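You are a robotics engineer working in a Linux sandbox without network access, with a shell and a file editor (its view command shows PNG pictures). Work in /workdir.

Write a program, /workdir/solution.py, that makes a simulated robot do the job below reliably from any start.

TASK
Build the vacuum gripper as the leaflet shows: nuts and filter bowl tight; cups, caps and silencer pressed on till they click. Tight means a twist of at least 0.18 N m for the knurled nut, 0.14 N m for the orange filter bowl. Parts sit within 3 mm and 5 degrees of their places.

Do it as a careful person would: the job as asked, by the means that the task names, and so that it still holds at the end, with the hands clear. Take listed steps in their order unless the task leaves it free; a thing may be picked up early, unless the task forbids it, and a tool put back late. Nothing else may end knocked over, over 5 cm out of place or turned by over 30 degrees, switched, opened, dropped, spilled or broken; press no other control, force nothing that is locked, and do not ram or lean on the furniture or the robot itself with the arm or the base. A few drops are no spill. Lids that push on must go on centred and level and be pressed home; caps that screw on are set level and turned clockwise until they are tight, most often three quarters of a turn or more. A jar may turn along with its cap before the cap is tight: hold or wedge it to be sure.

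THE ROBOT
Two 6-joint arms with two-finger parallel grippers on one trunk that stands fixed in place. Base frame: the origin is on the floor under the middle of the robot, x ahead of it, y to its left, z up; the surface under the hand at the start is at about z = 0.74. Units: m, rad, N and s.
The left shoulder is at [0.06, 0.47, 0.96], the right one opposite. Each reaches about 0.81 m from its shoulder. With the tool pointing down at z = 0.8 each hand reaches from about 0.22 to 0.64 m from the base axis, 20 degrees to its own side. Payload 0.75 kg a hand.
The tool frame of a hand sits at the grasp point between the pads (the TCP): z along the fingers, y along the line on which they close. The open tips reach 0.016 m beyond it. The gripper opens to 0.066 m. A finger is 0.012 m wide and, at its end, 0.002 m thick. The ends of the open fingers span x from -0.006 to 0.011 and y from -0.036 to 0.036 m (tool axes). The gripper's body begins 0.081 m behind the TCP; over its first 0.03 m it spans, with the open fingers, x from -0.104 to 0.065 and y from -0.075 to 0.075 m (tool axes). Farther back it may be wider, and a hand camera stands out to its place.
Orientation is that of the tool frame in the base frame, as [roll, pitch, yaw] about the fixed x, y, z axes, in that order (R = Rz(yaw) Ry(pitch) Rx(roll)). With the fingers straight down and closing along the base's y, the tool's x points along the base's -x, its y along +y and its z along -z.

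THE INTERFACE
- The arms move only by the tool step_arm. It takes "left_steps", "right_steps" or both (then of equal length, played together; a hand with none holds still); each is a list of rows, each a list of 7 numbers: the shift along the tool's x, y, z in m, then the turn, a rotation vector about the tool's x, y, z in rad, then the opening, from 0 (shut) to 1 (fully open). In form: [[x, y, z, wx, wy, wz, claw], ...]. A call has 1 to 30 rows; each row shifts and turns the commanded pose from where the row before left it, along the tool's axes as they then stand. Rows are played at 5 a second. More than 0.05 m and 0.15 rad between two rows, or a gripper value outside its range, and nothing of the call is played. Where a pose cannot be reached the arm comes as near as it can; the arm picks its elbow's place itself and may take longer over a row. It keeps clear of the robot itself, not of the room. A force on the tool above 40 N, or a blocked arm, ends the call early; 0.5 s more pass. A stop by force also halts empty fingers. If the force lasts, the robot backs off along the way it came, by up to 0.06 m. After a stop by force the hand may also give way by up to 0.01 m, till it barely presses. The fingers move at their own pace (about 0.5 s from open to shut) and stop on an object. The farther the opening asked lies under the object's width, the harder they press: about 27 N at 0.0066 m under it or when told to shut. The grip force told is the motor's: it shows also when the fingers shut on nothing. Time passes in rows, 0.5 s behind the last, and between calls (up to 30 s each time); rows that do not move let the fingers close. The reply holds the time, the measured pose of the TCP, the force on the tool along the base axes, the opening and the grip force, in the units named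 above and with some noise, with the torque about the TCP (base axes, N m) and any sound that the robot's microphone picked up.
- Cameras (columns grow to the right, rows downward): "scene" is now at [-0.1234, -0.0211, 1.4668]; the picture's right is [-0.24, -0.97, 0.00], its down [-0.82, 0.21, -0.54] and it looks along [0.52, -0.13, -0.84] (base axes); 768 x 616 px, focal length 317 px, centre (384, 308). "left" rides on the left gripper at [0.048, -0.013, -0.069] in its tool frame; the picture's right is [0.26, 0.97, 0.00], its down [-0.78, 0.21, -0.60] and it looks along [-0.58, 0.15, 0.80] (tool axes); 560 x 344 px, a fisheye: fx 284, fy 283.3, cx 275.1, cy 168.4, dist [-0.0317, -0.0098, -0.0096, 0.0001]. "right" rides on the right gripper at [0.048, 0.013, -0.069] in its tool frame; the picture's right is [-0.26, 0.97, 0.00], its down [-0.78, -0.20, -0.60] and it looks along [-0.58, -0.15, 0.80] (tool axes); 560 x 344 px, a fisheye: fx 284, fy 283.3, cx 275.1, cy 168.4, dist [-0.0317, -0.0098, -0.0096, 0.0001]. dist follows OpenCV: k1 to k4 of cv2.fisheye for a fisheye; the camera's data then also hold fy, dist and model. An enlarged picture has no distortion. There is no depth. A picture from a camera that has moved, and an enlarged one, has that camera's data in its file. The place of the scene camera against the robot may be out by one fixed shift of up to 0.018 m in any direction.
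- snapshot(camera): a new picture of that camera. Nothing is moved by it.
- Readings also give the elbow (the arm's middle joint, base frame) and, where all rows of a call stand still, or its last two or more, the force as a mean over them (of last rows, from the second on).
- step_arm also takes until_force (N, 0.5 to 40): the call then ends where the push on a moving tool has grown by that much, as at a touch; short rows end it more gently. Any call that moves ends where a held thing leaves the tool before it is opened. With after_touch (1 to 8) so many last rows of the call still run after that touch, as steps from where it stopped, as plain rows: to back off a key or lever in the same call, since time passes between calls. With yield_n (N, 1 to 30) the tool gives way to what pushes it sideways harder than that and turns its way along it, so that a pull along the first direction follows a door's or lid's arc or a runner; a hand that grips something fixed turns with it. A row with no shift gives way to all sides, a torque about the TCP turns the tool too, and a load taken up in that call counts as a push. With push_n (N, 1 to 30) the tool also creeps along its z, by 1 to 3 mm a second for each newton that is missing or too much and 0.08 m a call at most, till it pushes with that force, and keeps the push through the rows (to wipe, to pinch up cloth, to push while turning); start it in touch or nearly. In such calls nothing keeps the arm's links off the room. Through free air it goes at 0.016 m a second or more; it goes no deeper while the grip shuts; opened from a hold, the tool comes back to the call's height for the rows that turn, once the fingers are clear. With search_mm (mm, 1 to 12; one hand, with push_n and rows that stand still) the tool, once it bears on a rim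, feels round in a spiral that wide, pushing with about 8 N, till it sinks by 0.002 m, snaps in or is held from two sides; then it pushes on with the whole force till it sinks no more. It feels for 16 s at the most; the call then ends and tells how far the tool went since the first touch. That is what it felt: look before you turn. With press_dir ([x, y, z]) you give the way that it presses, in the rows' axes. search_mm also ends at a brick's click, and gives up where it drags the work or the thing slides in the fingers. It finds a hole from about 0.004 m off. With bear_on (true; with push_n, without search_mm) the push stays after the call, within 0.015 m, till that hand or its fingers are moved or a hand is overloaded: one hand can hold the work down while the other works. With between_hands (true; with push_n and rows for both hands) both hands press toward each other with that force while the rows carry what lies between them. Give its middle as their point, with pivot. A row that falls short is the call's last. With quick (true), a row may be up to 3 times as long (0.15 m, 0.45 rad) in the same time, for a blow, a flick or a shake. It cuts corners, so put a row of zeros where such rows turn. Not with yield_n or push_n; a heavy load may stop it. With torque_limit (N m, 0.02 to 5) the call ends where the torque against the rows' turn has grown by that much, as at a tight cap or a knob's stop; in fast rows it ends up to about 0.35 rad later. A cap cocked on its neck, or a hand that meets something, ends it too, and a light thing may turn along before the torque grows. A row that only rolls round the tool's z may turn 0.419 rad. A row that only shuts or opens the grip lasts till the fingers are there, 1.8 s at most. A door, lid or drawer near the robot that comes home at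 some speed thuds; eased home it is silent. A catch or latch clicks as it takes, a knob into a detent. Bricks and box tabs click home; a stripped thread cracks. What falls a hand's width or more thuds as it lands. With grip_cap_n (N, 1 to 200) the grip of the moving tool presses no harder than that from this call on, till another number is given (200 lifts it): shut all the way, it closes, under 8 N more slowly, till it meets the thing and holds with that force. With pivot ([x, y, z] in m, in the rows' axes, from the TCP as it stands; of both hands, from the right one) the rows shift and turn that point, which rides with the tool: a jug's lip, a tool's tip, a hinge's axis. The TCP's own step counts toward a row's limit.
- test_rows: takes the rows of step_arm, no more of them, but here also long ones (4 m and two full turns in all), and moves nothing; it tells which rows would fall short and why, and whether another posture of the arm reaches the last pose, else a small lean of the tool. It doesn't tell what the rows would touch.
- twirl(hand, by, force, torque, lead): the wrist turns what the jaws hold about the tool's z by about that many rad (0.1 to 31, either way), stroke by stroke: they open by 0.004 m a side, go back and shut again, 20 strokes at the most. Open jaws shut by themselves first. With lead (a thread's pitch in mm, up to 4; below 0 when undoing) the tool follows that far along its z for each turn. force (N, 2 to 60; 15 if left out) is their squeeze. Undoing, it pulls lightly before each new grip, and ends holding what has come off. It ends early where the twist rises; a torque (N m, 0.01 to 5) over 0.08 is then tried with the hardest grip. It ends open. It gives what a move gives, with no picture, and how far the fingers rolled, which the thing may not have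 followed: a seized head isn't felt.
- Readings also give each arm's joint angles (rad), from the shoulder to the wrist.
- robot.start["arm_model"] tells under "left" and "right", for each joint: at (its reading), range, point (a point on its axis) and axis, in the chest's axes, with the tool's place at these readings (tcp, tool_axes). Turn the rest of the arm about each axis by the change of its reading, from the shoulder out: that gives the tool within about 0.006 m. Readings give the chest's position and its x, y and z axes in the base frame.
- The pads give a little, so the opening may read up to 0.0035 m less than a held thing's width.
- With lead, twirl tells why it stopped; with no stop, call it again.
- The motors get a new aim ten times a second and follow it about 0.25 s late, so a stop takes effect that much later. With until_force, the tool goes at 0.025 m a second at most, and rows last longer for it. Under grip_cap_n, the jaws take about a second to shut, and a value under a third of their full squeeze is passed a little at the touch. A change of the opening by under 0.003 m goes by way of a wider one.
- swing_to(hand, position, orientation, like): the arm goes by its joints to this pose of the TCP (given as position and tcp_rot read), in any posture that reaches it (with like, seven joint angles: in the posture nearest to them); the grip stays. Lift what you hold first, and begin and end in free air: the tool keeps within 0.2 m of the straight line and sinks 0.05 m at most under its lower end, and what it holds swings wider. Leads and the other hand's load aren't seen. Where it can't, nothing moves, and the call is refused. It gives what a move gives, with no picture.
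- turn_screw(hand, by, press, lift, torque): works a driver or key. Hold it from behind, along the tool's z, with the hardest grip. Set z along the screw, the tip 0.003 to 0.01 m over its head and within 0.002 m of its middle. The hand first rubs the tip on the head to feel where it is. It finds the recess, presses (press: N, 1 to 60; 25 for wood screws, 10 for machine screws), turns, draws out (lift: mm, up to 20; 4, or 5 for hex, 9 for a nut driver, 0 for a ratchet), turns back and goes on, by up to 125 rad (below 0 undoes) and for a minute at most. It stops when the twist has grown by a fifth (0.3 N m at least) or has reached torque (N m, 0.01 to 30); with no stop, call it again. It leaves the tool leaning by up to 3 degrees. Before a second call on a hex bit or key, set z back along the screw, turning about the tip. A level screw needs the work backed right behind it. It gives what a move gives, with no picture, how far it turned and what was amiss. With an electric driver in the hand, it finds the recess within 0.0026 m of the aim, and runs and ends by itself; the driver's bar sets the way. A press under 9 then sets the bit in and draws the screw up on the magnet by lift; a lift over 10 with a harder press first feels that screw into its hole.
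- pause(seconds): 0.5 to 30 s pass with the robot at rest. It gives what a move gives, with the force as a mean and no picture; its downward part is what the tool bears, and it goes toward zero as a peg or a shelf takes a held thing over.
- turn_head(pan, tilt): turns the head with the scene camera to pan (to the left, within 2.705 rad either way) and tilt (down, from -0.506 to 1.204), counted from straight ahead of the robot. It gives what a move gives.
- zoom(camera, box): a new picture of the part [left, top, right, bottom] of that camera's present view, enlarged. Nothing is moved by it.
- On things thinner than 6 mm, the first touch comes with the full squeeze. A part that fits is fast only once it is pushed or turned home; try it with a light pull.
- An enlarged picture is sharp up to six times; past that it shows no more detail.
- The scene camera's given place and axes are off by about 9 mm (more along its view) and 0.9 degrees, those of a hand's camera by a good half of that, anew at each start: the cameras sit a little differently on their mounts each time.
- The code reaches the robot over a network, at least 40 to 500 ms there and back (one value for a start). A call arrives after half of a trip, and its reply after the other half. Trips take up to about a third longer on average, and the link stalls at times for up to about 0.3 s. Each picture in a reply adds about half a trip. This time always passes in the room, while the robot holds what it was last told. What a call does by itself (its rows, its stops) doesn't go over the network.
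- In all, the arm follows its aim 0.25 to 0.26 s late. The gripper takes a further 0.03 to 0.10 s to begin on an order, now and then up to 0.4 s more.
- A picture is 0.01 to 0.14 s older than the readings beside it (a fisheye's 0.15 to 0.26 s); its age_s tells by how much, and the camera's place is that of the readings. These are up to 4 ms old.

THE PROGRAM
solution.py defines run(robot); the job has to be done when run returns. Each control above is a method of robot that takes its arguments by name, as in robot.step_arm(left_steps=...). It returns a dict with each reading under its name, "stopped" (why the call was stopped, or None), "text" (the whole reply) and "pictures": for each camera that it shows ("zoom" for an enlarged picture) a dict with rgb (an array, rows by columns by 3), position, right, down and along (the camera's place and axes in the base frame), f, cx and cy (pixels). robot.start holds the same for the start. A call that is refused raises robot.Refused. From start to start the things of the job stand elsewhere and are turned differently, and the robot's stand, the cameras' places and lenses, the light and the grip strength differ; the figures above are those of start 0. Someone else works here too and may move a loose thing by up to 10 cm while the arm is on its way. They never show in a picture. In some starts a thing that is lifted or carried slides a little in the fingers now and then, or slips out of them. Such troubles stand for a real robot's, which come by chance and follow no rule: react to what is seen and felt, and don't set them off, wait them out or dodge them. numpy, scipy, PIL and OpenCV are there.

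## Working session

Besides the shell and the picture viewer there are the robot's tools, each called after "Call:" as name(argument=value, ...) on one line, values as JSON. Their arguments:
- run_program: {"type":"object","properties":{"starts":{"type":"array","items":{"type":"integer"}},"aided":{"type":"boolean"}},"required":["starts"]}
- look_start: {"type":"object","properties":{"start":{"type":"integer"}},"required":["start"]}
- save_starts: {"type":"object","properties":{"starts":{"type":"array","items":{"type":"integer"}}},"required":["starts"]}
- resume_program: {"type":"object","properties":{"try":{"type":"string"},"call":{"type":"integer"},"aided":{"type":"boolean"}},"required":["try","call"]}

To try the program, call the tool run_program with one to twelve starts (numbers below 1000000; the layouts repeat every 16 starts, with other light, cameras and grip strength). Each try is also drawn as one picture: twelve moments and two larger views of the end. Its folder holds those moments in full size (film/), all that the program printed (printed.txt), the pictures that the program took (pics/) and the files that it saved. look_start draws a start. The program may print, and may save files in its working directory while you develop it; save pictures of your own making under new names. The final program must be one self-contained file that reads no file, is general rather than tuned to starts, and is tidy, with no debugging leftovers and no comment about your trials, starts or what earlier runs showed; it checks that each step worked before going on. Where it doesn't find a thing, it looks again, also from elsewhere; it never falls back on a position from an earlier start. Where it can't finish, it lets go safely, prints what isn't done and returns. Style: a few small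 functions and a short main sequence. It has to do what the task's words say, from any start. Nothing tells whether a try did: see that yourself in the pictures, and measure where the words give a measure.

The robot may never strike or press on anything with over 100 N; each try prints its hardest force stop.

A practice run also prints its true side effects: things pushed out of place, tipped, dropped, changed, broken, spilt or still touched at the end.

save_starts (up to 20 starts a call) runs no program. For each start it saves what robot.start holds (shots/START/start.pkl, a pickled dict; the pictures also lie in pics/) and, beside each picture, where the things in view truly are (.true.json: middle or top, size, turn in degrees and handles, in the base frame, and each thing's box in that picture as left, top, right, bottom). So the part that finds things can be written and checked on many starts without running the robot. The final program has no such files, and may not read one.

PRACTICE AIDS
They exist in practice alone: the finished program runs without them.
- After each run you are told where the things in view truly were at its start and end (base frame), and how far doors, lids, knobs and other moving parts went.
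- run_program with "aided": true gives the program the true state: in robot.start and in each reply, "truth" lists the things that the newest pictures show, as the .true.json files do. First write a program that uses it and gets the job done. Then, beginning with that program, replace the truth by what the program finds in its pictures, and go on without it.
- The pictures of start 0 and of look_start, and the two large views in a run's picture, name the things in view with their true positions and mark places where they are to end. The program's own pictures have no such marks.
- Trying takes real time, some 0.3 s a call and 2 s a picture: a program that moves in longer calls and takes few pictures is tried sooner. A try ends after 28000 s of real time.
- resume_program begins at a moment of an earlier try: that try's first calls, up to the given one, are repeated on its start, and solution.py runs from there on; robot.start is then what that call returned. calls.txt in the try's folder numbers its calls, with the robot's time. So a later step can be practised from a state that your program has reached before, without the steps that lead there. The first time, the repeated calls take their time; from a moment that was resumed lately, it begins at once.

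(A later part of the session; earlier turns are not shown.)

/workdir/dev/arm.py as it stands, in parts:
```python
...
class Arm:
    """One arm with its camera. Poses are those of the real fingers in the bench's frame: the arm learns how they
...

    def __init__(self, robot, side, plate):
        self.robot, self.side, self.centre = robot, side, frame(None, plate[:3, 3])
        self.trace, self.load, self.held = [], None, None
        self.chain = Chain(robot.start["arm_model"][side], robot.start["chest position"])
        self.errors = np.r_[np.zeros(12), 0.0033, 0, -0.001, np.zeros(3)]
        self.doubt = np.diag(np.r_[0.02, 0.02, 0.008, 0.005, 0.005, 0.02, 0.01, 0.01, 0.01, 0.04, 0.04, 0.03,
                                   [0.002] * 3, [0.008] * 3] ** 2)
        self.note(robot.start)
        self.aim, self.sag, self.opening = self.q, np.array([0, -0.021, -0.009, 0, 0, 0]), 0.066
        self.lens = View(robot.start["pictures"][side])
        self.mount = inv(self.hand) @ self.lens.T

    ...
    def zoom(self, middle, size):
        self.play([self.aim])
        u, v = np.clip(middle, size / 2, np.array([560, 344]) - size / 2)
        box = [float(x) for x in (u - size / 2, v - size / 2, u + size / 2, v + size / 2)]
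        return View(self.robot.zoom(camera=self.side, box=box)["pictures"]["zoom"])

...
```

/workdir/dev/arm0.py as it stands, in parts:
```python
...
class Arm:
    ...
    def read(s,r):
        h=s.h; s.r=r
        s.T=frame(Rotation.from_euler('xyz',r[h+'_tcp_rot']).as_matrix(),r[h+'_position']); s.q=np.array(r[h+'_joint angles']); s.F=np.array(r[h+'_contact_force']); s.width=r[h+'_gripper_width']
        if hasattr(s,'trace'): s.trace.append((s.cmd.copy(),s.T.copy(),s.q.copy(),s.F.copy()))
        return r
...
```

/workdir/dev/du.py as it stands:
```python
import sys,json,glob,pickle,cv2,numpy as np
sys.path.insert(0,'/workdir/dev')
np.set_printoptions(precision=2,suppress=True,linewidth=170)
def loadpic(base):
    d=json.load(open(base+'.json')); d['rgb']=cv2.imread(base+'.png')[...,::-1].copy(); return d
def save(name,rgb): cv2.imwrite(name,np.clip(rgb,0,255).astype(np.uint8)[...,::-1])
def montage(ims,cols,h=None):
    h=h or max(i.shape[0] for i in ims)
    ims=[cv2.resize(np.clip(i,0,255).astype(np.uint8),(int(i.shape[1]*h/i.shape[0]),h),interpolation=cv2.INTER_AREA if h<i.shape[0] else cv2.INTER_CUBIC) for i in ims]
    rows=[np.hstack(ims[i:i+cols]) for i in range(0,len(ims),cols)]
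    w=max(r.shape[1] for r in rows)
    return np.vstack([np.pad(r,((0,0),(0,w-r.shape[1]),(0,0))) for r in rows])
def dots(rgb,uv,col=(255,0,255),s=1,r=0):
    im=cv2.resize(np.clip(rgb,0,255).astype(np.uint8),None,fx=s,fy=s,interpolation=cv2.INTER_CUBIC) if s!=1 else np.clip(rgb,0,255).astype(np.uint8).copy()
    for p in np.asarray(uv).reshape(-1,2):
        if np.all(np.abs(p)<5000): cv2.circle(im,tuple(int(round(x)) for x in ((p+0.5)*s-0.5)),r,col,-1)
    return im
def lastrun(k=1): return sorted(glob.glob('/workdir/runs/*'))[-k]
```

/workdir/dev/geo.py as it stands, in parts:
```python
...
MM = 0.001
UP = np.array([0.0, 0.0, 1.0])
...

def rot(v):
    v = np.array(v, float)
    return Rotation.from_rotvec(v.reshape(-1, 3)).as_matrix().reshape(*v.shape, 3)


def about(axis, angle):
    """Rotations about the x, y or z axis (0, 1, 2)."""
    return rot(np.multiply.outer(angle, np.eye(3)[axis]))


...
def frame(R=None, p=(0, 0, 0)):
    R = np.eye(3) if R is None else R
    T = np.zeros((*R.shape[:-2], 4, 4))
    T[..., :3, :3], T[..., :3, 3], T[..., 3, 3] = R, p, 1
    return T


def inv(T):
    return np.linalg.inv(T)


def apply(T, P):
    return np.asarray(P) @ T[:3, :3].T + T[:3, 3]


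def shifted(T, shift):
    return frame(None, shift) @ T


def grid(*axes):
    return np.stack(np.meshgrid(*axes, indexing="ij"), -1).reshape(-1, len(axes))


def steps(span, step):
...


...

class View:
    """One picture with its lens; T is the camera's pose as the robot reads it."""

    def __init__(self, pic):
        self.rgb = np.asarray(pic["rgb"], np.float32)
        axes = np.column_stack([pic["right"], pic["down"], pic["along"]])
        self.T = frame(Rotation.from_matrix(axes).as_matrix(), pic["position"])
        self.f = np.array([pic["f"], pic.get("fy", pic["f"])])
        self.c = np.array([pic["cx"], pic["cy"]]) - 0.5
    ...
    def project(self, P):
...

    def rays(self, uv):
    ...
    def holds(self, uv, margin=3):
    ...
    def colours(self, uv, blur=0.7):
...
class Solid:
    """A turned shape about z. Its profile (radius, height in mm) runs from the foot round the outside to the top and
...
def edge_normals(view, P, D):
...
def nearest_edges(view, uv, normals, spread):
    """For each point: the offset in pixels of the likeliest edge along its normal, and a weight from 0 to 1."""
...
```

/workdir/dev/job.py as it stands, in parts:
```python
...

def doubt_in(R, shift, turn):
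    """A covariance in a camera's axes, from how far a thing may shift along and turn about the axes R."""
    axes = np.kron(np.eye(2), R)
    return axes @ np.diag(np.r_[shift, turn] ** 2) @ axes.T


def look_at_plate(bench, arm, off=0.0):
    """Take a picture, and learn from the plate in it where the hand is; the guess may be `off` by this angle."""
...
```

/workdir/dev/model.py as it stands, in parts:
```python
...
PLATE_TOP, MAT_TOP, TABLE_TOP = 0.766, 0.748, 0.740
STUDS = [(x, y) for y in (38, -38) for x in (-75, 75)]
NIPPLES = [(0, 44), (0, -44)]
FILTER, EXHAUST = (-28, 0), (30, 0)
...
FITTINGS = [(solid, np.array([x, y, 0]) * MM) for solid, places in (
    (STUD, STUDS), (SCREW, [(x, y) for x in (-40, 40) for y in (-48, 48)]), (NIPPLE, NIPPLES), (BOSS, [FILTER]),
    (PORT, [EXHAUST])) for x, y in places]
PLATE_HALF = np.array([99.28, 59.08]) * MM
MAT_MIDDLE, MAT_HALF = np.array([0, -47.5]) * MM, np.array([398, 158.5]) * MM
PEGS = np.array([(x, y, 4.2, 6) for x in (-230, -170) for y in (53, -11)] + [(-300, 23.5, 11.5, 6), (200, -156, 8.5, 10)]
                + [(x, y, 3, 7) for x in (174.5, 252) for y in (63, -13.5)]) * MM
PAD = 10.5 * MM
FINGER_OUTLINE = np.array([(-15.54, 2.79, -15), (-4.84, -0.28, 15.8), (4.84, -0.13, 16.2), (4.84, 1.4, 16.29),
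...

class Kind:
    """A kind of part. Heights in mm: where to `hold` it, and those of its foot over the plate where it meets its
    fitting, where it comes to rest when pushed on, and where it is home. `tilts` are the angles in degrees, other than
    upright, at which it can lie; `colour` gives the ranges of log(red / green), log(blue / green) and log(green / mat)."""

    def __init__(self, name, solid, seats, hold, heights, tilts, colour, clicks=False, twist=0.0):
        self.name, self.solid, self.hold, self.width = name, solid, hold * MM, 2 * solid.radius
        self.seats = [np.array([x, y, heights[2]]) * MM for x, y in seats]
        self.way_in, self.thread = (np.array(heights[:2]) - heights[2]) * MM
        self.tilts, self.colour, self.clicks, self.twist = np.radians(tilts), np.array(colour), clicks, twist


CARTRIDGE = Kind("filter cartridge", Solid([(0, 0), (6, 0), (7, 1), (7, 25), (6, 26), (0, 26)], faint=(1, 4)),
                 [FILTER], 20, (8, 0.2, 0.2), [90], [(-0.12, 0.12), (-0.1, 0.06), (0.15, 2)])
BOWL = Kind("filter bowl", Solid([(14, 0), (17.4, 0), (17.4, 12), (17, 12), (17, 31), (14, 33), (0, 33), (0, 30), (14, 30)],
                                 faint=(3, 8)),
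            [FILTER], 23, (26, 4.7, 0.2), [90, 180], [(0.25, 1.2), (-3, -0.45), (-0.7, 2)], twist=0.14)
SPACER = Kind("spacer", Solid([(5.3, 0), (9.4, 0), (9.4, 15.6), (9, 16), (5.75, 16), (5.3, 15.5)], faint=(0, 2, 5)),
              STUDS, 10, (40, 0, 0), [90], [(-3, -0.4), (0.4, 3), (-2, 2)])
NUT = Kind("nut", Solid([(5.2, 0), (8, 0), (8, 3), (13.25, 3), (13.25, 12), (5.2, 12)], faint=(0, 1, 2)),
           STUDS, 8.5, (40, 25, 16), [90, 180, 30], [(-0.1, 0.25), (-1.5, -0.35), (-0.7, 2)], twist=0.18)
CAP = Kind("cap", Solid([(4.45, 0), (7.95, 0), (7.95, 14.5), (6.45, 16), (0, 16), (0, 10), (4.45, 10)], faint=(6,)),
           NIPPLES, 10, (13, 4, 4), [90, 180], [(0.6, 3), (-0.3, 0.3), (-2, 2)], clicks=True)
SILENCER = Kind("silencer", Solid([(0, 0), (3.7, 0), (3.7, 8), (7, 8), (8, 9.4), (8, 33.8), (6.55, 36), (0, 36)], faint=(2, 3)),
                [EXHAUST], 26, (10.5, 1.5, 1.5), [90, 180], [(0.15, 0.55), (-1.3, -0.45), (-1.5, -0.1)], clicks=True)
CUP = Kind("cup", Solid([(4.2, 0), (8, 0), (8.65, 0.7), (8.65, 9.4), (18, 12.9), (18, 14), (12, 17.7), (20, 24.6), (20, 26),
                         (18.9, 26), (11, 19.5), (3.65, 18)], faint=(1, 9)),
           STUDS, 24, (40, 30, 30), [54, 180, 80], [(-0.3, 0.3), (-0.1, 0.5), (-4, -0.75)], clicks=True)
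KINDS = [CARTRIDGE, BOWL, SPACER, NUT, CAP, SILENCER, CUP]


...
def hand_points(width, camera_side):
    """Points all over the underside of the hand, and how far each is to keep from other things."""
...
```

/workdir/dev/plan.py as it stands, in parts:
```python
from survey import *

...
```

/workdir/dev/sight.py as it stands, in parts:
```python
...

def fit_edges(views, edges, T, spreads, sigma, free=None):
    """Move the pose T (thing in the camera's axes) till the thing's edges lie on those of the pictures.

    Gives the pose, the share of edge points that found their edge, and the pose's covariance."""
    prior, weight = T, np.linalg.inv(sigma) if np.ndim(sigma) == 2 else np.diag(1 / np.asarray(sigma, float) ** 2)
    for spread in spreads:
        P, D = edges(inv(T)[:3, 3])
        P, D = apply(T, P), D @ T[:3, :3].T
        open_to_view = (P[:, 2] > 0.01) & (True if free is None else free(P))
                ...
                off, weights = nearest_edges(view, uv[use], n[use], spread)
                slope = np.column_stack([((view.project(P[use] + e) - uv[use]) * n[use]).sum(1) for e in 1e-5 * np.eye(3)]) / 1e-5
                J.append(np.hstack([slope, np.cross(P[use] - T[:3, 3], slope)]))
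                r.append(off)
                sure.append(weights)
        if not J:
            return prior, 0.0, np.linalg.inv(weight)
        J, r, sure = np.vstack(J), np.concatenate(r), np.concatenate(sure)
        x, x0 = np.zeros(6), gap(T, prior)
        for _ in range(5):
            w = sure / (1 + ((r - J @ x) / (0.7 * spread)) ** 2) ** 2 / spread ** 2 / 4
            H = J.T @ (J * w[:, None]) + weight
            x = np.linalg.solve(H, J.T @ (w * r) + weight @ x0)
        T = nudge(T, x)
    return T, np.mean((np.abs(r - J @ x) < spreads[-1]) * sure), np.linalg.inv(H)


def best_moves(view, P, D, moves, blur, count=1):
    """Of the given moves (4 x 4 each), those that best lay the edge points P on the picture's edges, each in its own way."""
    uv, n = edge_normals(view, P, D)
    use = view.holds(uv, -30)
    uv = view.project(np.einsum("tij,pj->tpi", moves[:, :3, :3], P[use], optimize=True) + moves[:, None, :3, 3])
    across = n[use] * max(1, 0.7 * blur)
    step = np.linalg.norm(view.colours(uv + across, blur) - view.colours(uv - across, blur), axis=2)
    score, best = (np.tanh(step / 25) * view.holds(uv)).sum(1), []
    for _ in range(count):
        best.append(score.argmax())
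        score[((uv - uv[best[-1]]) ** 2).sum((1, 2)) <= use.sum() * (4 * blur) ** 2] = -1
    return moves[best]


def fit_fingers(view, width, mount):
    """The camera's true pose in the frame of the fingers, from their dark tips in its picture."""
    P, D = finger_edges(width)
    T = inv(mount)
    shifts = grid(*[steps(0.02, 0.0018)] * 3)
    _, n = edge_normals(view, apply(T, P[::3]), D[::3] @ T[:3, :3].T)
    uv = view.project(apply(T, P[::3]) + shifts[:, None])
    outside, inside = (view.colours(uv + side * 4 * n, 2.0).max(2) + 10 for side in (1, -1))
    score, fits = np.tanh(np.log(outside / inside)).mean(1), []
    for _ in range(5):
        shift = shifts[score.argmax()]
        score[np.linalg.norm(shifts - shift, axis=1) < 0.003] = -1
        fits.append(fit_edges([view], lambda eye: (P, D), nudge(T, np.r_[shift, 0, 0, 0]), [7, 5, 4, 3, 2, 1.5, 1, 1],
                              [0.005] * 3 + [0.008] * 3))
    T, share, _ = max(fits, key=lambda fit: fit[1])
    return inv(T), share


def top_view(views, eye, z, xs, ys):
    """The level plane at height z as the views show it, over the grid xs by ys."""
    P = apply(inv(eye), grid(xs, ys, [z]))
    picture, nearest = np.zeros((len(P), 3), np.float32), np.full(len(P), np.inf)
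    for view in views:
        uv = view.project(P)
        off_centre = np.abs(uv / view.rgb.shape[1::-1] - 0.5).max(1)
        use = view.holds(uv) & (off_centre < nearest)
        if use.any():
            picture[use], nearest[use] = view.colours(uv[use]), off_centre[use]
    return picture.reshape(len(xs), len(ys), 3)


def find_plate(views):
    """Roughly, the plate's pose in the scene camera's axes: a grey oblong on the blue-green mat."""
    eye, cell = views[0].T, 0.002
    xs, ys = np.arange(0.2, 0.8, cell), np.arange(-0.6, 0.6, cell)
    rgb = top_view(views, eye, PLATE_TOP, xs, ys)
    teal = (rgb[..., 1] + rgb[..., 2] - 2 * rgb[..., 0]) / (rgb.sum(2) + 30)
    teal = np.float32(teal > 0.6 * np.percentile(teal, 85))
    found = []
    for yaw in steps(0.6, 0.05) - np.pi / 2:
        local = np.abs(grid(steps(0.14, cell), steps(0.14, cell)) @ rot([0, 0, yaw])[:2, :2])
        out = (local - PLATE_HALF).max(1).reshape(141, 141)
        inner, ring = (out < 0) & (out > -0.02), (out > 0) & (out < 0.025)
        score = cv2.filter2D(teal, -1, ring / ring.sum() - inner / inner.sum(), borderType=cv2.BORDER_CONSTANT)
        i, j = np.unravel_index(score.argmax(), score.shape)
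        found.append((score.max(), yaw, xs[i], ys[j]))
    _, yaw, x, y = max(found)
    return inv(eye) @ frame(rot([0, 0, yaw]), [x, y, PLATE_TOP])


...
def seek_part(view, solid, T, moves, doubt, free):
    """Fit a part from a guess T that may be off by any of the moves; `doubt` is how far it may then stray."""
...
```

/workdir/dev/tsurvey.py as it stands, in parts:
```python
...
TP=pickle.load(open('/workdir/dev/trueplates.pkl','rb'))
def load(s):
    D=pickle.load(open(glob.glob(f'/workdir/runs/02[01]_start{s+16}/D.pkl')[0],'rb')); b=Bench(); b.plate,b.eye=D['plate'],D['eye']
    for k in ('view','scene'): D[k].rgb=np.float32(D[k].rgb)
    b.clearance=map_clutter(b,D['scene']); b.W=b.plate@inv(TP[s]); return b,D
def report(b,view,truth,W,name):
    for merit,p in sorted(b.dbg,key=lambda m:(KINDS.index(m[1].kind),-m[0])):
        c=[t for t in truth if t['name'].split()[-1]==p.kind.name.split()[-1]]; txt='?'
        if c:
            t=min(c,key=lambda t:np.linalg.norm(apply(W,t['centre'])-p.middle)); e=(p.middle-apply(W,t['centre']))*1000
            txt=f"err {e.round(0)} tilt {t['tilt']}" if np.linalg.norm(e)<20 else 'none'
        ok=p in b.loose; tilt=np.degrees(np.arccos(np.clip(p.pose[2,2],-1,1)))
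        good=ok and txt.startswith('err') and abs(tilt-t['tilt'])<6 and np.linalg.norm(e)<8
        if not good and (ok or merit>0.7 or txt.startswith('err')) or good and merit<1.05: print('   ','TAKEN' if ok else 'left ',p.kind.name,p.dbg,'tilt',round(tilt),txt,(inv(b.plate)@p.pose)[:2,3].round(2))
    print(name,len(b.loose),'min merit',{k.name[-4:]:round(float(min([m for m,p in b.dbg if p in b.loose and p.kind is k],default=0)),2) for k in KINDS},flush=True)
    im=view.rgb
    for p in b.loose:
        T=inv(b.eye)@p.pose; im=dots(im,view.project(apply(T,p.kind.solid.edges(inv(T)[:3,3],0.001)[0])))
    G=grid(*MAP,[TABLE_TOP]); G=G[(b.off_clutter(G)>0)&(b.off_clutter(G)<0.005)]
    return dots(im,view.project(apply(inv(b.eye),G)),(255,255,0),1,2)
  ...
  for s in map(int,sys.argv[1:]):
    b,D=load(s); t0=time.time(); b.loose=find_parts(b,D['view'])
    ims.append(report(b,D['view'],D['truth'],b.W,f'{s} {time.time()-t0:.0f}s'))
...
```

View /tmp/a.png

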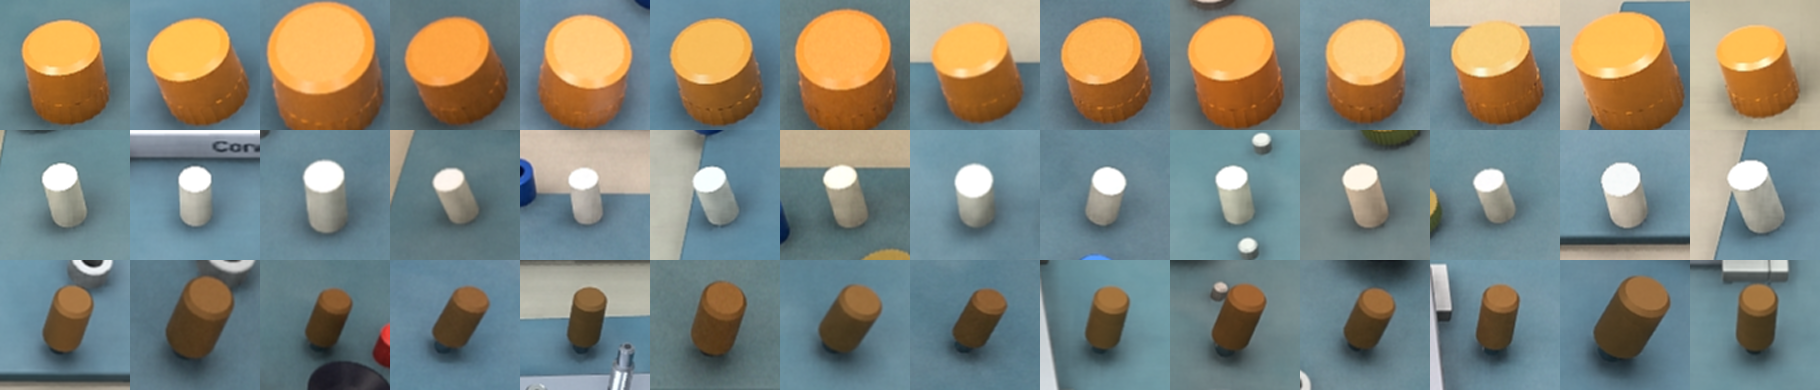

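```bash
cd /workdir && python3 - <<'EOF'
import sys; sys.path.insert(0,'/workdir/dev')
from tsurvey import *
TP[8]=frame(about(2,-np.pi/2),[0.485,-0.07,PLATE_TOP])
b,D=load(1); xs,ys=np.arange(-.15,.15,.0005),np.arange(-.23,.15,.0005)
im=top_view([D['view']],inv(b.plate)@b.eye,-0.018,xs,ys); w=im[...,0]>200
sel=ys<-.172; i,j=np.nonzero(w[:,sel]); print(xs[i].min(),xs[i].max(),ys[sel][j].min(),ys[sel][j].max())
for s in (1,2,5,6,9,12,15): 
    b,D=load(s); print(s,[(t['name'][-6:],t['tilt'],t['yaw'],(apply(inv(TP[s]),t['centre'])*1000).round(0).tolist()) for t in D['truth'] if t['tilt']>3])
EOF
cat dev/feas.py
```

```text
-0.15 0.14950000000000027 -0.23 -0.17899999999999996
1 [('spacer', 90, 90.0, [-188.0, 135.0, -17.0])]
2 [('ed nut', 43, 166.0, [-193.0, 120.0, -15.0])]
5 []
6 [('on cup', 54, 115.0, [268.0, 131.0, -12.0])]
9 [('spacer', 90, 87.0, [-278.0, 132.0, -17.0])]
12 [('ed nut', 16, -107.0, [-273.0, 125.0, -18.0])]
15 [('ed nut', 44, 110.0, [-405.0, -66.0, -15.0])]
import sys,time; sys.path.insert(0,'/workdir/dev')
from du import *
from plan import *
class R: pass
NAMES={k.name.split()[-1]:k for k in KINDS}
def fake(s):
    r=R(); r.start=pickle.load(open(f'/workdir/shots/{s}/start.pkl','rb'))
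    v=View(r.start['pictures']['scene'])
    t=json.load(open(glob.glob(f'/workdir/shots/{s}/pics/*scene.true.json')[0])); t=t['things'] if isinstance(t,dict) else t
    T=v.T@find_plate([v]); b=Bench(); b.plate=pickle.load(open('/workdir/dev/trueplates.pkl','rb'))[s]
    b.arms=[Arm(r,h,b.plate) for h in ('left','right')]
    for x in t:
        k=NAMES[x['name'].split()[-1]]; Rm=about(2,np.radians(x['yaw']-90))@about(1,np.radians(x['tilt'])); b.loose.append(Part(k,frame(Rm,x['centre']-Rm@k.solid.middle)))
    return b
if __name__=='__main__':
  for s in map(int,sys.argv[1:]):
    b=fake(s); out=[]; t0=time.time()
    for k in KINDS:
        seats=sorted((b.plate@frame(None,p) for p in k.seats),key=lambda T:-min(np.linalg.norm(T[:3,3]-a.shoulder) for a in b.arms))
        for seat in seats:
            parts=[p for p in b.loose if p.kind is k]
            if not parts: continue
            txt=''
            m=min(((*next_move(b,p,seat),p) for p in parts),key=lambda m:m[0]); p=m[-1]
            for _ in range(4):
                if m[1] is None: txt+='NONE'+str(lean_costs(b,p,seat,.008).min(1))+str(lean_costs(b,p,p.pose).min(1))+str(p.middle); break
                txt+=f'{m[1].side[0]}{m[2]:.1f}'; p.pose=m[3]
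                if m[3] is seat: txt+=f'({m[0]:.1f})'; break
                txt+='>'; m=next_move(b,p,seat)
            p.pose=seat; b.loose.remove(p); b.fitted.append(p); out.append(k.name[-4:]+':'+txt)
    print(s,b.plate[:2,3],round(time.time()-t0),' '.join(out),flush=True)
```

```bash
cd /workdir && grep -h "part view" runs/019_start*/log.txt | cut -c1-90 | head -24; python3 - <<'EOF'
import re
s=open('dev/model.py').read()
a=s.index('class Kind:'); b=s.index('KINDS = [')
s=s[:a]+'''class Kind:
    """A kind of part. `hold` is the height at which to grip it. `heights` are those of its foot over the plate where it
    clears all at its seat, where it would stop if it missed its fitting, where it rests when put on, and where it is
    home. `colour` gives the ranges of log(red / green), log(blue / green) and log(green / the mat's green)."""

    def __init__(self, name, solid, seats, hold, heights, colour, clicks=False, twist=0.0, either_way=False):
        self.name, self.solid, self.hold, self.width = name, solid, hold * MM, 2 * solid.radius
        self.seats = np.array([(x, y, heights[3]) for x, y in seats]) * MM
        self.clear, self.rim, self.thread = (np.array(heights[:3]) - heights[3]) * MM
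        self.colour, self.clicks, self.twist, self.either_way = np.array(colour), clicks, twist, either_way


CARTRIDGE = Kind("filter cartridge", Solid([(0, 0), (6, 0), (7, 1), (7, 25), (6, 26), (0, 26)], faint=(1, 4)),
                 [FILTER], 20, (8, 8, 0.2, 0.2), [(-0.06, 0.04), (-0.05, 0.1), (-0.1, 2)], either_way=True)
BOWL = Kind("filter bowl",
            Solid([(14, 0), (17.4, 0), (17.4, 12), (17, 12), (17, 31), (14, 33), (0, 33), (0, 30), (14, 30)], faint=(3, 8)),
            [FILTER], 23, (26, 9, 4.7, 0.2), [(0.18, 0.7), (-1.3, -0.4), (-0.7, 2)], twist=0.14)
SPACER = Kind("spacer", Solid([(5.3, 0), (9.4, 0), (9.4, 15.6), (9, 16), (5.75, 16), (5.3, 15.5)], faint=(0, 2, 5)),
              STUDS, 10, (40, 40, 0, 0), [(-3, -0.35), (0.4, 3), (-2.5, 2)], either_way=True)
NUT = Kind("nut", Solid([(5.2, 0), (8, 0), (8, 3), (13.25, 3), (13.25, 12), (5.2, 12)], faint=(0, 1, 2)),
           STUDS, 8.5, (40, 40, 25, 16), [(-0.15, 0.16), (-0.8, -0.13), (-0.7, 2)], twist=0.18)
CAP = Kind("cap", Solid([(4.45, 0), (7.95, 0), (7.95, 14.5), (6.45, 16), (0, 16), (0, 10), (4.45, 10)], faint=(6,)),
           NIPPLES, 10, (13, 13, 4, 4), [(0.7, 3), (-0.25, 0.3), (-2, 2)], clicks=True)
SILENCER = Kind("silencer",
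                Solid([(0, 0), (3.7, 0), (3.7, 8), (7, 8), (8, 9.4), (8, 33.8), (6.55, 36), (0, 36)], faint=(2, 3)),
                [EXHAUST], 26, (10.5, 10.5, 1.5, 1.5), [(0.2, 0.38), (-0.6, -0.33), (-1.3, -0.15)], clicks=True)
CUP = Kind("cup", Solid([(4.2, 0), (8, 0), (8.65, 0.7), (8.65, 9.4), (18, 12.9), (18, 14), (12, 17.7), (20, 24.6), (20, 26),
                         (18.9, 26), (11, 19.5), (3.65, 18)], faint=(1, 9)),
           STUDS, 24, (40, 40, 30, 30), [(-0.2, 0.2), (0.05, 0.5), (-4, -0.7)], clicks=True)
'''+s[b:]
s=s.replace('PAD = 10.5 * MM','LABEL = grid([-66, 66], [-198, -178], [-18]) * MM\nMAT_COLOUR = np.array([95, 125, 146])\nPITCH, PAD = 1.5 * MM, 10.5 * MM')
open('dev/model.py','w').write(s)
EOF
cat > dev/bench.py <<'EOF'
from arm import *

# ---------------------------------------------------------------- what is on the bench

TURNS = np.arange(0, 2 * np.pi, np.pi / 24)
CELL = 0.004
MAP = np.arange(0.15, 0.95, CELL), np.arange(-0.8, 0.8, CELL)
TIGHT_SPOT = 20


class Part:
    def __init__(self, kind, pose):
        self.kind, self.pose, self.fast = kind, pose, not kind.twist

    @property
    def middle(self):
        return apply(self.pose, self.kind.solid.middle)

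    def post(self):
        """The upright cylinder that holds the part: x, y, radius, top."""
        solid, cos = self.kind.solid, abs(self.pose[2, 2])
        sin = np.sqrt(max(0, 1 - cos ** 2))
        return [*self.middle[:2], min(solid.reach, solid.radius + sin * solid.high / 2),
                self.middle[2] + cos * solid.high / 2 + sin * solid.radius]


def resting(kind, tilt, heading, spot):
    """The pose of a part that rests at this tilt with its middle over the spot."""
    R = about(2, heading) @ about(1, tilt)
    r, z = kind.solid.profile.T
    return frame(R, spot - R @ kind.solid.middle * [1, 1, 0] - UP * (z * np.cos(tilt) - r * np.sin(tilt)).min())


class Bench:
    """The plate, the parts and the room between them; `eye` is the pose of the scene camera."""

    def __init__(self, robot):
        self.robot, self.arms = robot, [Arm(robot, side) for side in ("left", "right")]
        self.plate = self.eye = self.overview = self.clearance = None
        self.loose, self.fitted, self.misses = [], [], []

    def empty_seats(self, kind):
        taken = [part.pose[:3, 3] for part in self.fitted if part.kind is kind]
        return [self.plate @ frame(None, p) for p in kind.seats if all(distance(apply(self.plate, p), q) > 0.02 for q in taken)]

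    def solids(self, but=None):
        """The shapes on the plate, each with its place in the plate's frame."""
        return FITTINGS + [(part.kind.solid, (inv(self.plate) @ part.pose)[:3, 3]) for part in self.fitted if part is not but]

    def floor(self, P):
        local = apply(inv(self.plate), P)[..., :2]
        return np.where((np.abs(local) < PLATE_HALF + 0.01).all(-1), PLATE_TOP,
                        np.where((np.abs(local - MAT_MIDDLE) < MAT_HALF + 0.002).all(-1), MAT_TOP, TABLE_TOP))

    def off_clutter(self, P):
        """How far each point is from the big things that stand behind and beside the mat."""
        i, j = (np.clip(np.round((P[..., k] - axis[0]) / CELL).astype(int), 0, len(axis) - 1) for k, axis in enumerate(MAP))
        return self.clearance[i, j]

    def posts(self, but=None):
        """Everything that stands up, as upright cylinders: x, y, radius, top."""
        posts = [[*apply(self.plate, p)[:2], solid.radius, PLATE_TOP + solid.high] for solid, p in FITTINGS if solid.high > MM]
        posts += [[*apply(self.plate, [x, y, 0])[:2], radius, MAT_TOP + high] for x, y, radius, high in PEGS]
        return np.array(posts + [part.post() for part in self.loose + self.fitted if part is not but])

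    def room(self, hands, points, margins, but=None):
        """For each pose of the hand, by how much its points keep more than their margins from everything."""
        P = points @ hands[:, :3, :3].transpose(0, 2, 1) + hands[:, None, :3, 3]
        room = np.minimum(0.02, (self.off_clutter(P) + 0.1 * (P[..., 2] - TABLE_TOP) - margins).min(1, initial=1))
        n, p = np.nonzero(P[..., 2] < 0.84)
        P, margins = P[n, p], margins[p]
        np.minimum.at(room, n, P[:, 2] - self.floor(P) - margins)
        for x, y, radius, top in self.posts(but):
            near = np.nonzero(np.abs(P[:, 1] - y) < radius + 0.03)[0]
            beside = np.hypot(P[near, 0] - x, P[near, 1] - y) - radius - 0.002
            np.minimum.at(room, n[near], np.maximum(beside, P[near, 2] - top) - margins[near])
        return room

    def cost(self, arm, hands, width, but=None):
        """How unhandy each pose is: over TIGHT_SPOT where the arm or the hand only just manage, infinite beyond that."""
        flat = hands.reshape(-1, 4, 4)
        strain = np.maximum(arm.strain(flat), arm.strain(shifted(flat, 0.035 * UP)))
        able, cost = (strain < 1.25) & (flat[:, 2, 2] < -0.42), np.full(len(flat), np.inf)
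        room = self.room(flat[able], *hand_points(width, np.sign(arm.mount[1, 3])), but)
        tight = (strain[able] > 1) | (flat[able, 2, 2] > -0.5) | (room < 0)
        cost[able] = np.where(room > -0.003, strain[able] ** 2 + 2 * np.exp(-room.clip(-1, 1) / 0.003) + TIGHT_SPOT * tight, np.inf)
        return cost.reshape(hands.shape[:-2])
EOF
python3 - <<'EOF'
s=open('/workdir/dev/geo.py').read()
s=s.replace('''def rot(v):''','''def distance(a, b):
    return np.linalg.norm(a - b, axis=-1)


def rot(v):''',1)
s=s.replace('''class View:''','''def doubt_in(R, shift, turn):
    """A covariance in a camera's axes, from how far a thing may shift along and turn about the axes R."""
    axes = np.kron(np.eye(2), R)
    return axes @ np.diag(np.r_[shift, turn] ** 2) @ axes.T


class View:''',1)
open('/workdir/dev/geo.py','w').write(s)
EOF
cat > dev/survey.py <<'EOF'
from bench import *

# ---------------------------------------------------------------- finding the parts


def mosaic(robot, overview, corners, scale=5):
    """The scene camera's view of these points, pieced together from enlarged pictures."""
    size = np.array(overview.rgb.shape[1::-1])
    uv = np.clip(overview.project(corners), 0, size - 1)
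    low, high, tile = uv.min(0), uv.max(0), size / scale
    view = copy.copy(overview)
    view.f, view.c, view.smooth = scale * overview.f, scale * (overview.c - low), {}
    view.rgb = np.zeros((*(scale * (high - low))[::-1].astype(int), 3), np.float32)
    for corner in grid(*(np.linspace(a, max(a, b - t), int((b - a) / (t - 2)) + 1) for a, b, t in zip(low, high, tile))):
        part = View(robot.zoom(camera="scene", box=np.r_[corner, corner + tile].tolist())["pictures"]["zoom"])
        samples = grid(*(np.arange(4, n - 4, 8.0) for n in size))
        gain = overview.colours(overview.project(part.rays(samples))).mean(0) / part.colours(samples).mean(0)
        k = view.f / part.f
        cv2.warpAffine(np.float32(part.rgb * gain), np.column_stack([np.diag(k), view.c - k * part.c]), view.rgb.shape[1::-1],
                       view.rgb, borderMode=cv2.BORDER_TRANSPARENT)
    return view


def hues(rgb):
    r, g, b = np.moveaxis(np.log(rgb + 4.0), -1, 0)
    return np.stack([r - g, b - g, g - np.log(MAT_COLOUR[1] + 4)], -1)


def map_clutter(bench):
    """For each cell of the table, how far it is from anything big that stands behind or beside the mat."""
    local = apply(inv(bench.plate), grid(*MAP, [0]))[:, :2].reshape(len(MAP[0]), -1, 2)
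    off_mat = (np.abs(local - MAT_MIDDLE) - MAT_HALF).max(2)
    seen = hues(top_view(bench.overview, bench.eye, TABLE_TOP, *MAP))
    table = np.median(seen[(off_mat > 0.015) & (off_mat < 0.04)], axis=0)
    other = (np.linalg.norm((seen - table) / [0.08, 0.08, 0.22], axis=2) > 1) & (off_mat > 0.015) & (local[..., 1] > 0)
    other = cv2.morphologyEx(np.uint8(other), cv2.MORPH_CLOSE, np.ones((3, 3)))
    _, labels, stats, _ = cv2.connectedComponentsWithStats(other)
    big = (other > 0) & (stats[labels, cv2.CC_STAT_AREA] * CELL ** 2 > 0.08 ** 2)
    big = cv2.morphologyEx(np.uint8(big), cv2.MORPH_CLOSE, np.ones((11, 11)))
    return cv2.distanceTransform(1 - big, cv2.DIST_L2, 5) * CELL


def best_fit(view, eye, kind, guesses, span, free):
    """Of the guessed poses, each sought up to `span` aside, the one borne out best: merit, pose, share of edges found."""
    to_eye, fits = inv(eye), [(-np.inf, None, 0.0)]
    for pose in guesses:
        offsets = steps(span, max(0.0006, span / 12, 1.5 * distance(pose[:3, 3], eye[:3, 3]) / view.f[0]))
        moves = frame(np.tile(np.eye(3), (len(offsets) ** 2, 1, 1)), grid(offsets, offsets, [0]) @ to_eye[:3, :3].T)
        doubt = doubt_in(to_eye[:3, :3], [0.003, 0.003, 0.0015], [0.01 if abs(pose[2, 2]) > 0.995 else 0.12] * 3)
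        seen, share, _ = seek_part(view, kind.solid, to_eye @ pose, moves, doubt, free)
        edges = len(kind.solid.edges(inv(seen)[:3, 3], MM)[0])
        fits.append((np.sqrt(edges) * (share - (0.25 if pose[2, 2] > 0.995 else 0.33)) + 60 * pose[2, 3], eye @ seen, share))
    return max(fits, key=lambda fit: fit[0])


def ways_to_lie(bench, kind, start, ray, tilts):
    """The poses in which a part that is seen from `start` along the ray may rest on the plate, the mat or the table."""
    poses = []
    for floor, tilt in grid([PLATE_TOP, MAT_TOP, TABLE_TOP], [tilt for tilt in tilts if tilt < 2 or not kind.either_way]):
        spot = start + ray * (Part(kind, resting(kind, tilt, 0, floor * UP)).middle[2] - start[2]) / ray[2]
        if floor in bench.floor(spot + grid([-0.004, 0.004], [-0.004, 0.004], [0])):
            poses += [resting(kind, tilt, heading, np.r_[spot[:2], floor]) for heading in (TURNS[::3] if tilt % np.pi else [0])]
    return poses


def make_out(bench, view, eye, kind, ray, span, sure, free, guesses=()):
    """How the part on this ray lies, and the share of its edges found; short of `sure`, tilted poses are tried too."""
    best = best_fit(view, eye, kind, [*guesses, *ways_to_lie(bench, kind, eye[:3, 3], ray, [0, np.pi])], span, free)
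    if best[2] < sure:
        tilted = best_fit(view, eye, kind, ways_to_lie(bench, kind, eye[:3, 3], ray, [0.38, 0.84, 1.48, 2.5]), span, free)
        best = max(best, tilted, key=lambda fit: fit[0])
    _, pose, share = best
    if share and kind.either_way and pose[:3, 2] @ [0.3, 0, 1] < 0:
        pose = pose @ frame(about(0, np.pi), 2 * kind.solid.middle)
    return pose, share


def standing_out(bench, view, eye, free, scale):
    """The picture's hues, and how much each pixel differs from the ground about it and is none of the bench's own."""
    to_eye = inv(eye) @ bench.plate
    mat = apply(to_eye, grid(steps(0.36, 0.02), MAT_MIDDLE[1] + steps(0.12, 0.02), [MAT_TOP - PLATE_TOP]))
    mat = view.project(mat[view.holds(view.project(mat)) & free(mat)])
    rgb = cv2.GaussianBlur(view.rgb, (0, 0), 1) * np.float32(MAT_COLOUR / np.median(view.colours(mat), axis=0))
    ground = cv2.medianBlur(np.uint8(np.clip(rgb / 2, 0, 255)), 2 * int(0.04 * scale) + 1) * 2.0
    odd = np.float32(np.clip(np.linalg.norm((hues(rgb) - hues(ground)) / [0.1, 0.1, 0.12], axis=2) - 0.6, 0, 1))
    posts = [(solid.radius, p, solid.high) for solid, p in bench.solids()]
    posts += [(radius, [x, y, MAT_TOP - PLATE_TOP], high) for x, y, radius, high in PEGS]
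    for corners in [LABEL] + [np.vstack([p + about(2, TURNS) @ [r, 0, z] for z in (0, high)]) for r, p, high in posts]:
        cv2.fillConvexPoly(odd, cv2.convexHull(np.int32(view.project(apply(to_eye, corners)))), 0)
    return hues(rgb), odd


def spots(kind, seen, odd, scale):
    """The middles of the patches that are like this kind in colour and size, the clearest first, and how clear each is."""
    beyond = np.maximum(kind.colour[:, 0] - seen, seen - kind.colour[:, 1]) / [0.08, 0.08, 0.15]
    like = cv2.resize(np.float32(odd * np.clip(1 - beyond.max(2), 0, 1)), None, fx=0.5, fy=0.5, interpolation=cv2.INTER_AREA)
    size = 0.2 * kind.solid.reach * scale
    peaks = cv2.GaussianBlur(like, (0, 0), size) - 1.5 * cv2.GaussianBlur(like, (0, 0), 3 * size)
    v, u = np.nonzero((peaks == cv2.dilate(peaks, np.ones((4 * int(size) + 1,) * 2))) & (peaks > 0.1))
    return sorted(zip(peaks[v, u], 2 * np.column_stack([u, v]) + 0.5), key=lambda spot: -spot[0])


def candidates(bench, view, eye, kind, patches, free):
    """Possible parts of this kind, each with its merit: on a seat that should be empty, or lying about."""
    found, seats = [], bench.empty_seats(kind)
    for seat in seats:
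        _, pose, share = best_fit(view, eye, kind, [shifted(seat, UP * (kind.thread + 0.002 * kind.clicks))], 0.001, free)
        if share > 0.5 and any(distance(view.project(apply(inv(eye), Part(kind, pose).middle)), uv) < 20 for _, uv in patches):
            found.append((0.4 + share, Part(kind, pose)))
    for contrast, uv in patches[:len(seats) + 6]:
        if sum(merit > 1.1 for merit, _ in found) >= len(seats):
            break
        ray = eye[:3, :3] @ view.rays(uv)
        if free(view.rays(uv)[None] * 0.3)[0] and bench.off_clutter(eye[:3, 3] + ray * (MAT_TOP - eye[2, 3]) / ray[2]) > 0.006:
            pose, share = make_out(bench, view, eye, kind, ray, 0.35 * kind.solid.reach, 0.68, free)
            if share:
                missed = sum(distance(pose[:3, 3], miss) < 0.015 for miss in bench.misses)
                found.append((contrast + share - 0.2 * missed, Part(kind, pose)))
                found[-1][1].dbg = (round(float(contrast), 2), round(float(share), 2))  # dev
    return found


def find_parts(bench, view, eye, free=lambda P: P[:, 2] > 0):
    """Add to the loose parts those that are still wanted and that the picture shows."""
    def wanted(kind):
        return len(bench.empty_seats(kind)) > sum(part.kind is kind for part in bench.loose)

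    scale = view.f[0] * -eye[2, 2] / (eye[2, 3] - MAT_TOP)
    seen, odd = standing_out(bench, view, eye, free, scale)
    found = [one for kind in filter(wanted, KINDS) for one in candidates(bench, view, eye, kind, spots(kind, seen, odd, scale), free)]
    bench.dbg = found  # dev
    for merit, part in sorted(found, key=lambda one: -one[0]):
        apart = (distance(part.middle, other.middle) > 0.7 * (part.kind.solid.reach + other.kind.solid.reach) for other in bench.loose)
        if merit > 0.85 and wanted(part.kind) and all(apart):
            bench.loose.append(part)
EOF
python3 - <<'EOF'
s=open('/workdir/dev/sight.py').read()
a=s.index('def top_view'); b=s.index('    teal = (rgb')
s=s[:a]+'''def top_view(view, eye, z, xs, ys):
    """The level plane at height z as the view shows it, over the grid xs by ys."""
    uv = view.project(apply(inv(eye), grid(xs, ys, [z])))
    return (view.colours(uv) * view.holds(uv)[:, None]).reshape(len(xs), len(ys), 3)


def find_plate(view):
    """Roughly, the plate's pose in the scene camera's axes: a grey oblong on the blue-green mat."""
    eye, cell = view.T, 0.002
    xs, ys = np.arange(0.2, 0.8, cell), np.arange(-0.6, 0.6, cell)
    rgb = top_view(view, eye, PLATE_TOP, xs, ys)
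'''+s[b:]
a=s.index('def fit_edges'); b=s.index('        x, x0 = np.zeros(6)')
s=s[:a]+'''def fit_edges(view, edges, T, spreads, sigma, free=None):
    """Move the pose T (thing in the camera's axes) till the thing's edges lie on those of the picture.

    Gives the pose, the share of edge points that found their edge, and the pose's covariance."""
    prior, weight = T, np.linalg.inv(sigma) if np.ndim(sigma) == 2 else np.diag(1 / np.asarray(sigma, float) ** 2)
    for spread in spreads:
        P, D = edges(inv(T)[:3, 3])
        P, D = apply(T, P), D @ T[:3, :3].T
        uv, n = edge_normals(view, P, D)
        use = view.holds(uv) & (P[:, 2] > 0.01) & (True if free is None else free(P))
        if use.sum() < 15:
            return prior, 0.0, np.linalg.inv(weight)
        P, uv, n = P[use], uv[use], n[use]
        r, sure = nearest_edges(view, uv, n, spread)
        slope = np.column_stack([((view.project(P + e) - uv) * n).sum(1) for e in 1e-5 * np.eye(3)]) / 1e-5
        J = np.hstack([slope, np.cross(P - T[:3, 3], slope)])
'''+s[b:]
s=s.replace('fit_edges([view],','fit_edges(view,')
s=s.replace('''    use = view.holds(uv, -30)
''','''    use = view.holds(uv, -30)
    if not use.any():
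        return moves[:1]
''')
open('/workdir/dev/sight.py','w').write(s)
s=open('/workdir/dev/tsurvey.py').read()
s=s.replace("b=Bench(); b.plate,b.eye=D['plate'],D['eye']","b=Bench(Fake(s)); b.plate,b.eye,b.overview=D['plate'],D['eye'],D['scene']").replace("map_clutter(b,D['scene'])","map_clutter(b)").replace("b.loose=find_parts(b,D['view'])","find_parts(b,D['view'],b.eye)").replace("from plan import *","from survey import *")
s=s.replace("def load(s):","class Fake:\n    def __init__(r,s): r.start=pickle.load(open(f'/workdir/shots/{s}/start.pkl','rb'))\ndef load(s):").replace("p.dbg","getattr(p,'dbg',None)").replace("np.linalg.norm(e)<8","np.linalg.norm(e)<3").replace("txt='?'","txt='?'; e=np.zeros(3); t={'tilt':0}").replace("txt.startswith('err') and abs","txt!='none' and abs").replace("merit<1.05","merit<1.1")
open('/workdir/dev/tsurvey.py','w').write(s)
s=open('/workdir/dev/arm.py').read()
s=s.replace('''def __init__(self, robot, side, plate):
        self.robot, self.side, self.centre = robot, side, frame(None, plate[:3, 3])''','''def __init__(self, robot, side):
        self.robot, self.side, self.centre = robot, side, frame(None, [0.5, 0, PLATE_TOP])''')
open('/workdir/dev/arm.py','w').write(s)
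EOF
(python3 dev/tsurvey.py 0 1 2 3 4 5 6 7 > /tmp/s1.txt 2>&1 & python3 dev/tsurvey.py 9 10 11 12 13 14 15 > /tmp/s2.txt 2>&1; wait); cat /tmp/s1.txt /tmp/s2.txt | cut -c1-150
```

```text
  part view 1.0 [-6.96  0.08 -0.02] [ 0.09 -0.07 -0.14]
  part view 0.66 [-3.68 -0.77  0.49] [-0.14  0.   -0.01]
  part view 0.92 [-3.02 -0.17  0.48] [ 0.13 -0.13  0.  ]
  part view 0.81 [-7.16  0.21 -0.4 ] [0.04 0.05 0.12]
  part view 0.9 [-1.51 -1.7   1.4 ] [-0.14 -0.24  0.  ]
  part view 0.95 [-0.99 -1.66 -0.28] [0.11 0.07 0.  ]
  part view 0.83 [-0.98 -0.65 -0.42] [ 0.04 -0.05  0.01]
  part view 0.96 [-4.95  0.2  -0.61] [-0.12  0.38  0.  ]
  part view 0.98 [ 0.74 -0.67  0.61] [ 0.17  0.08 -0.34]
  part view 0.77 [-3.48 -0.61  1.18] [-0.   -0.06  0.  ]
  part view 0.92 [-2.44 -0.07  0.4 ] [0.01 0.23 0.  ]
  part view 0.73 [-1.89 -0.87 -0.34] [-0.09  0.03  0.  ]
  part view 0.9 [-1.06 -0.17  1.1 ] [ 0.2  -0.04  0.  ]
  part view 0.78 [-0.97  0.25 -0.35] [-0.04  0.02  0.  ]
    TAKEN spacer (0.42, 0.59) tilt 22 err [ 2. -1.  3.] tilt 0 [-0.03 -0.18]
0 3s 17 min merit {'idge': 1.5, 'bowl': 1.28, 'acer': 1.01, 'nut': 1.28, 'cap': 1.46, 'ncer': 1.2, 'cup': 1.23}
    left  filter cartridge (0.42, 0.49) tilt 87 none [-0.1   0.04]
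1 3s 15 min merit {'idge': 1.37, 'bowl': 1.25, 'acer': 1.35, 'nut': 1.32, 'cap': 1.44, 'ncer': 1.41, 'cup': 1.27}
    TAKEN nut (0.44, 0.9) tilt 45 err [-9. -1.  9.] tilt 43 [-0.19  0.11]
    TAKEN nut (0.47, 0.7) tilt 85 none [ 0.61 -0.01]
2 13s 16 min merit {'idge': 1.39, 'bowl': 1.33, 'acer': 1.23, 'nut': 1.17, 'cap': 1.39, 'ncer': 1.4, 'cup': 1.15}
3 7s 17 min merit {'idge': 1.5, 'bowl': 1.21, 'acer': 1.35, 'nut': 1.21, 'cap': 1.4, 'ncer': 1.26, 'cup': 1.12}
    TAKEN filter cartridge (0.43, 0.78) tilt 46 none [0.09 0.04]
    left  nut (0.37, 0.54) tilt 145 none [-0.07 -0.15]
    TAKEN cap (0.54, 0.88) tilt 0 none [-0.01  0.07]
    TAKEN cup (0.54, 0.73) tilt 0 err [ 8. -5. -8.] tilt 0 [0.26 0.12]
4 4s 17 min merit {'idge': 1.2, 'bowl': 1.3, 'acer': 1.35, 'nut': 1.28, 'cap': 1.41, 'ncer': 1.29, 'cup': 1.21}
    TAKEN spacer (0.55, 0.74) tilt 46 err [-13.  -3.  13.] tilt 0 [-0.28  0.11]
    left  nut (0.44, 0.63) tilt 140 none [0.7  0.15]
5 3s 17 min merit {'idge': 1.49, 'bowl': 1.25, 'acer': 1.29, 'nut': 1.33, 'cap': 1.43, 'ncer': 1.31, 'cup': 1.24}
    left  nut (0.47, 0.61) tilt 141 none [ 0.61 -0.02]
    left  cap (0.17, 0.43) tilt 144 err [-9.  3.  2.] tilt 0 [-0.01 -0.2 ]
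    TAKEN cup (0.43, 0.56) tilt 53 err [ 1. -0. -0.] tilt 54 [0.27 0.12]
6 9s 16 min merit {'idge': 1.47, 'bowl': 1.29, 'acer': 1.35, 'nut': 1.25, 'cap': 1.45, 'ncer': 1.42, 'cup': 0.98}
    TAKEN nut (0.51, 0.76) tilt 143 err [-6. -1. 11.] tilt 37 [-0.15  0.12]
    TAKEN nut (0.42, 0.85) tilt 49 none [ 0.59 -0.02]
7 7s 17 min merit {'idge': 1.36, 'bowl': 1.26, 'acer': 1.33, 'nut': 1.27, 'cap': 1.3, 'ncer': 1.41, 'cup': 1.2}
9 3s 17 min merit {'idge': 1.49, 'bowl': 1.28, 'acer': 1.38, 'nut': 1.29, 'cap': 1.43, 'ncer': 1.32, 'cup': 1.2}
    left  nut (0.42, 0.63) tilt 47 none [ 0.6  -0.02]
10 6s 17 min merit {'idge': 1.47, 'bowl': 1.27, 'acer': 1.36, 'nut': 1.26, 'cap': 1.45, 'ncer': 1.33, 'cup': 1.24}
    TAKEN nut (0.45, 0.58) tilt 142 none [0.7  0.14]
    left  nut (0.29, 0.5) tilt 145 err [-1.  0.  6.] tilt 0 [-0.1  -0.17]
    left  nut (0.32, 0.47) tilt 88 none [-0.29 -0.02]
    left  nut (0.31, 0.47) tilt 144 none [ 0.6  -0.02]
    left  nut (0.16, 0.47) tilt 22 err [-8. -0.  3.] tilt 0 [-0.1  -0.18]
11 7s 17 min merit {'idge': 1.46, 'bowl': 1.27, 'acer': 1.3, 'nut': 1.03, 'cap': 1.43, 'ncer': 1.32, 'cup': 1.17}
    TAKEN nut (0.42, 0.77) tilt 142 none [ 0.61 -0.02]
    left  nut (0.45, 0.55) tilt 145 none [-0.07 -0.13]
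12 5s 17 min merit {'idge': 1.48, 'bowl': 1.27, 'acer': 1.34, 'nut': 1.2, 'cap': 1.3, 'ncer': 1.39, 'cup': 1.24}
    left  filter cartridge (0.43, 0.53) tilt 48 none [-0.1   0.02]
    left  filter cartridge (0.44, 0.37) tilt 86 none [0.25 0.12]
    left  nut (0.52, 0.45) tilt 49 none [-0.29  0.09]
    TAKEN cup (0.48, 0.75) tilt 0 err [ 8. -3. -8.] tilt 0 [0.23 0.12]
13 5s 17 min merit {'idge': 1.38, 'bowl': 1.24, 'acer': 1.35, 'nut': 1.27, 'cap': 1.43, 'ncer': 1.32, 'cup': 1.21}
    left  nut (0.41, 0.63) tilt 86 none [ 0.61 -0.01]
14 3s 16 min merit {'idge': 1.46, 'bowl': 1.28, 'acer': 1.31, 'nut': 1.17, 'cap': 1.39, 'ncer': 1.41, 'cup': 1.23}
    TAKEN nut (0.47, 0.88) tilt 44 err [-7. -5.  9.] tilt 44 [-0.4  -0.07]
15 3s 17 min merit {'idge': 1.49, 'bowl': 1.26, 'acer': 1.36, 'nut': 1.25, 'cap': 1.43, 'ncer': 1.38, 'cup': 1.22}
```

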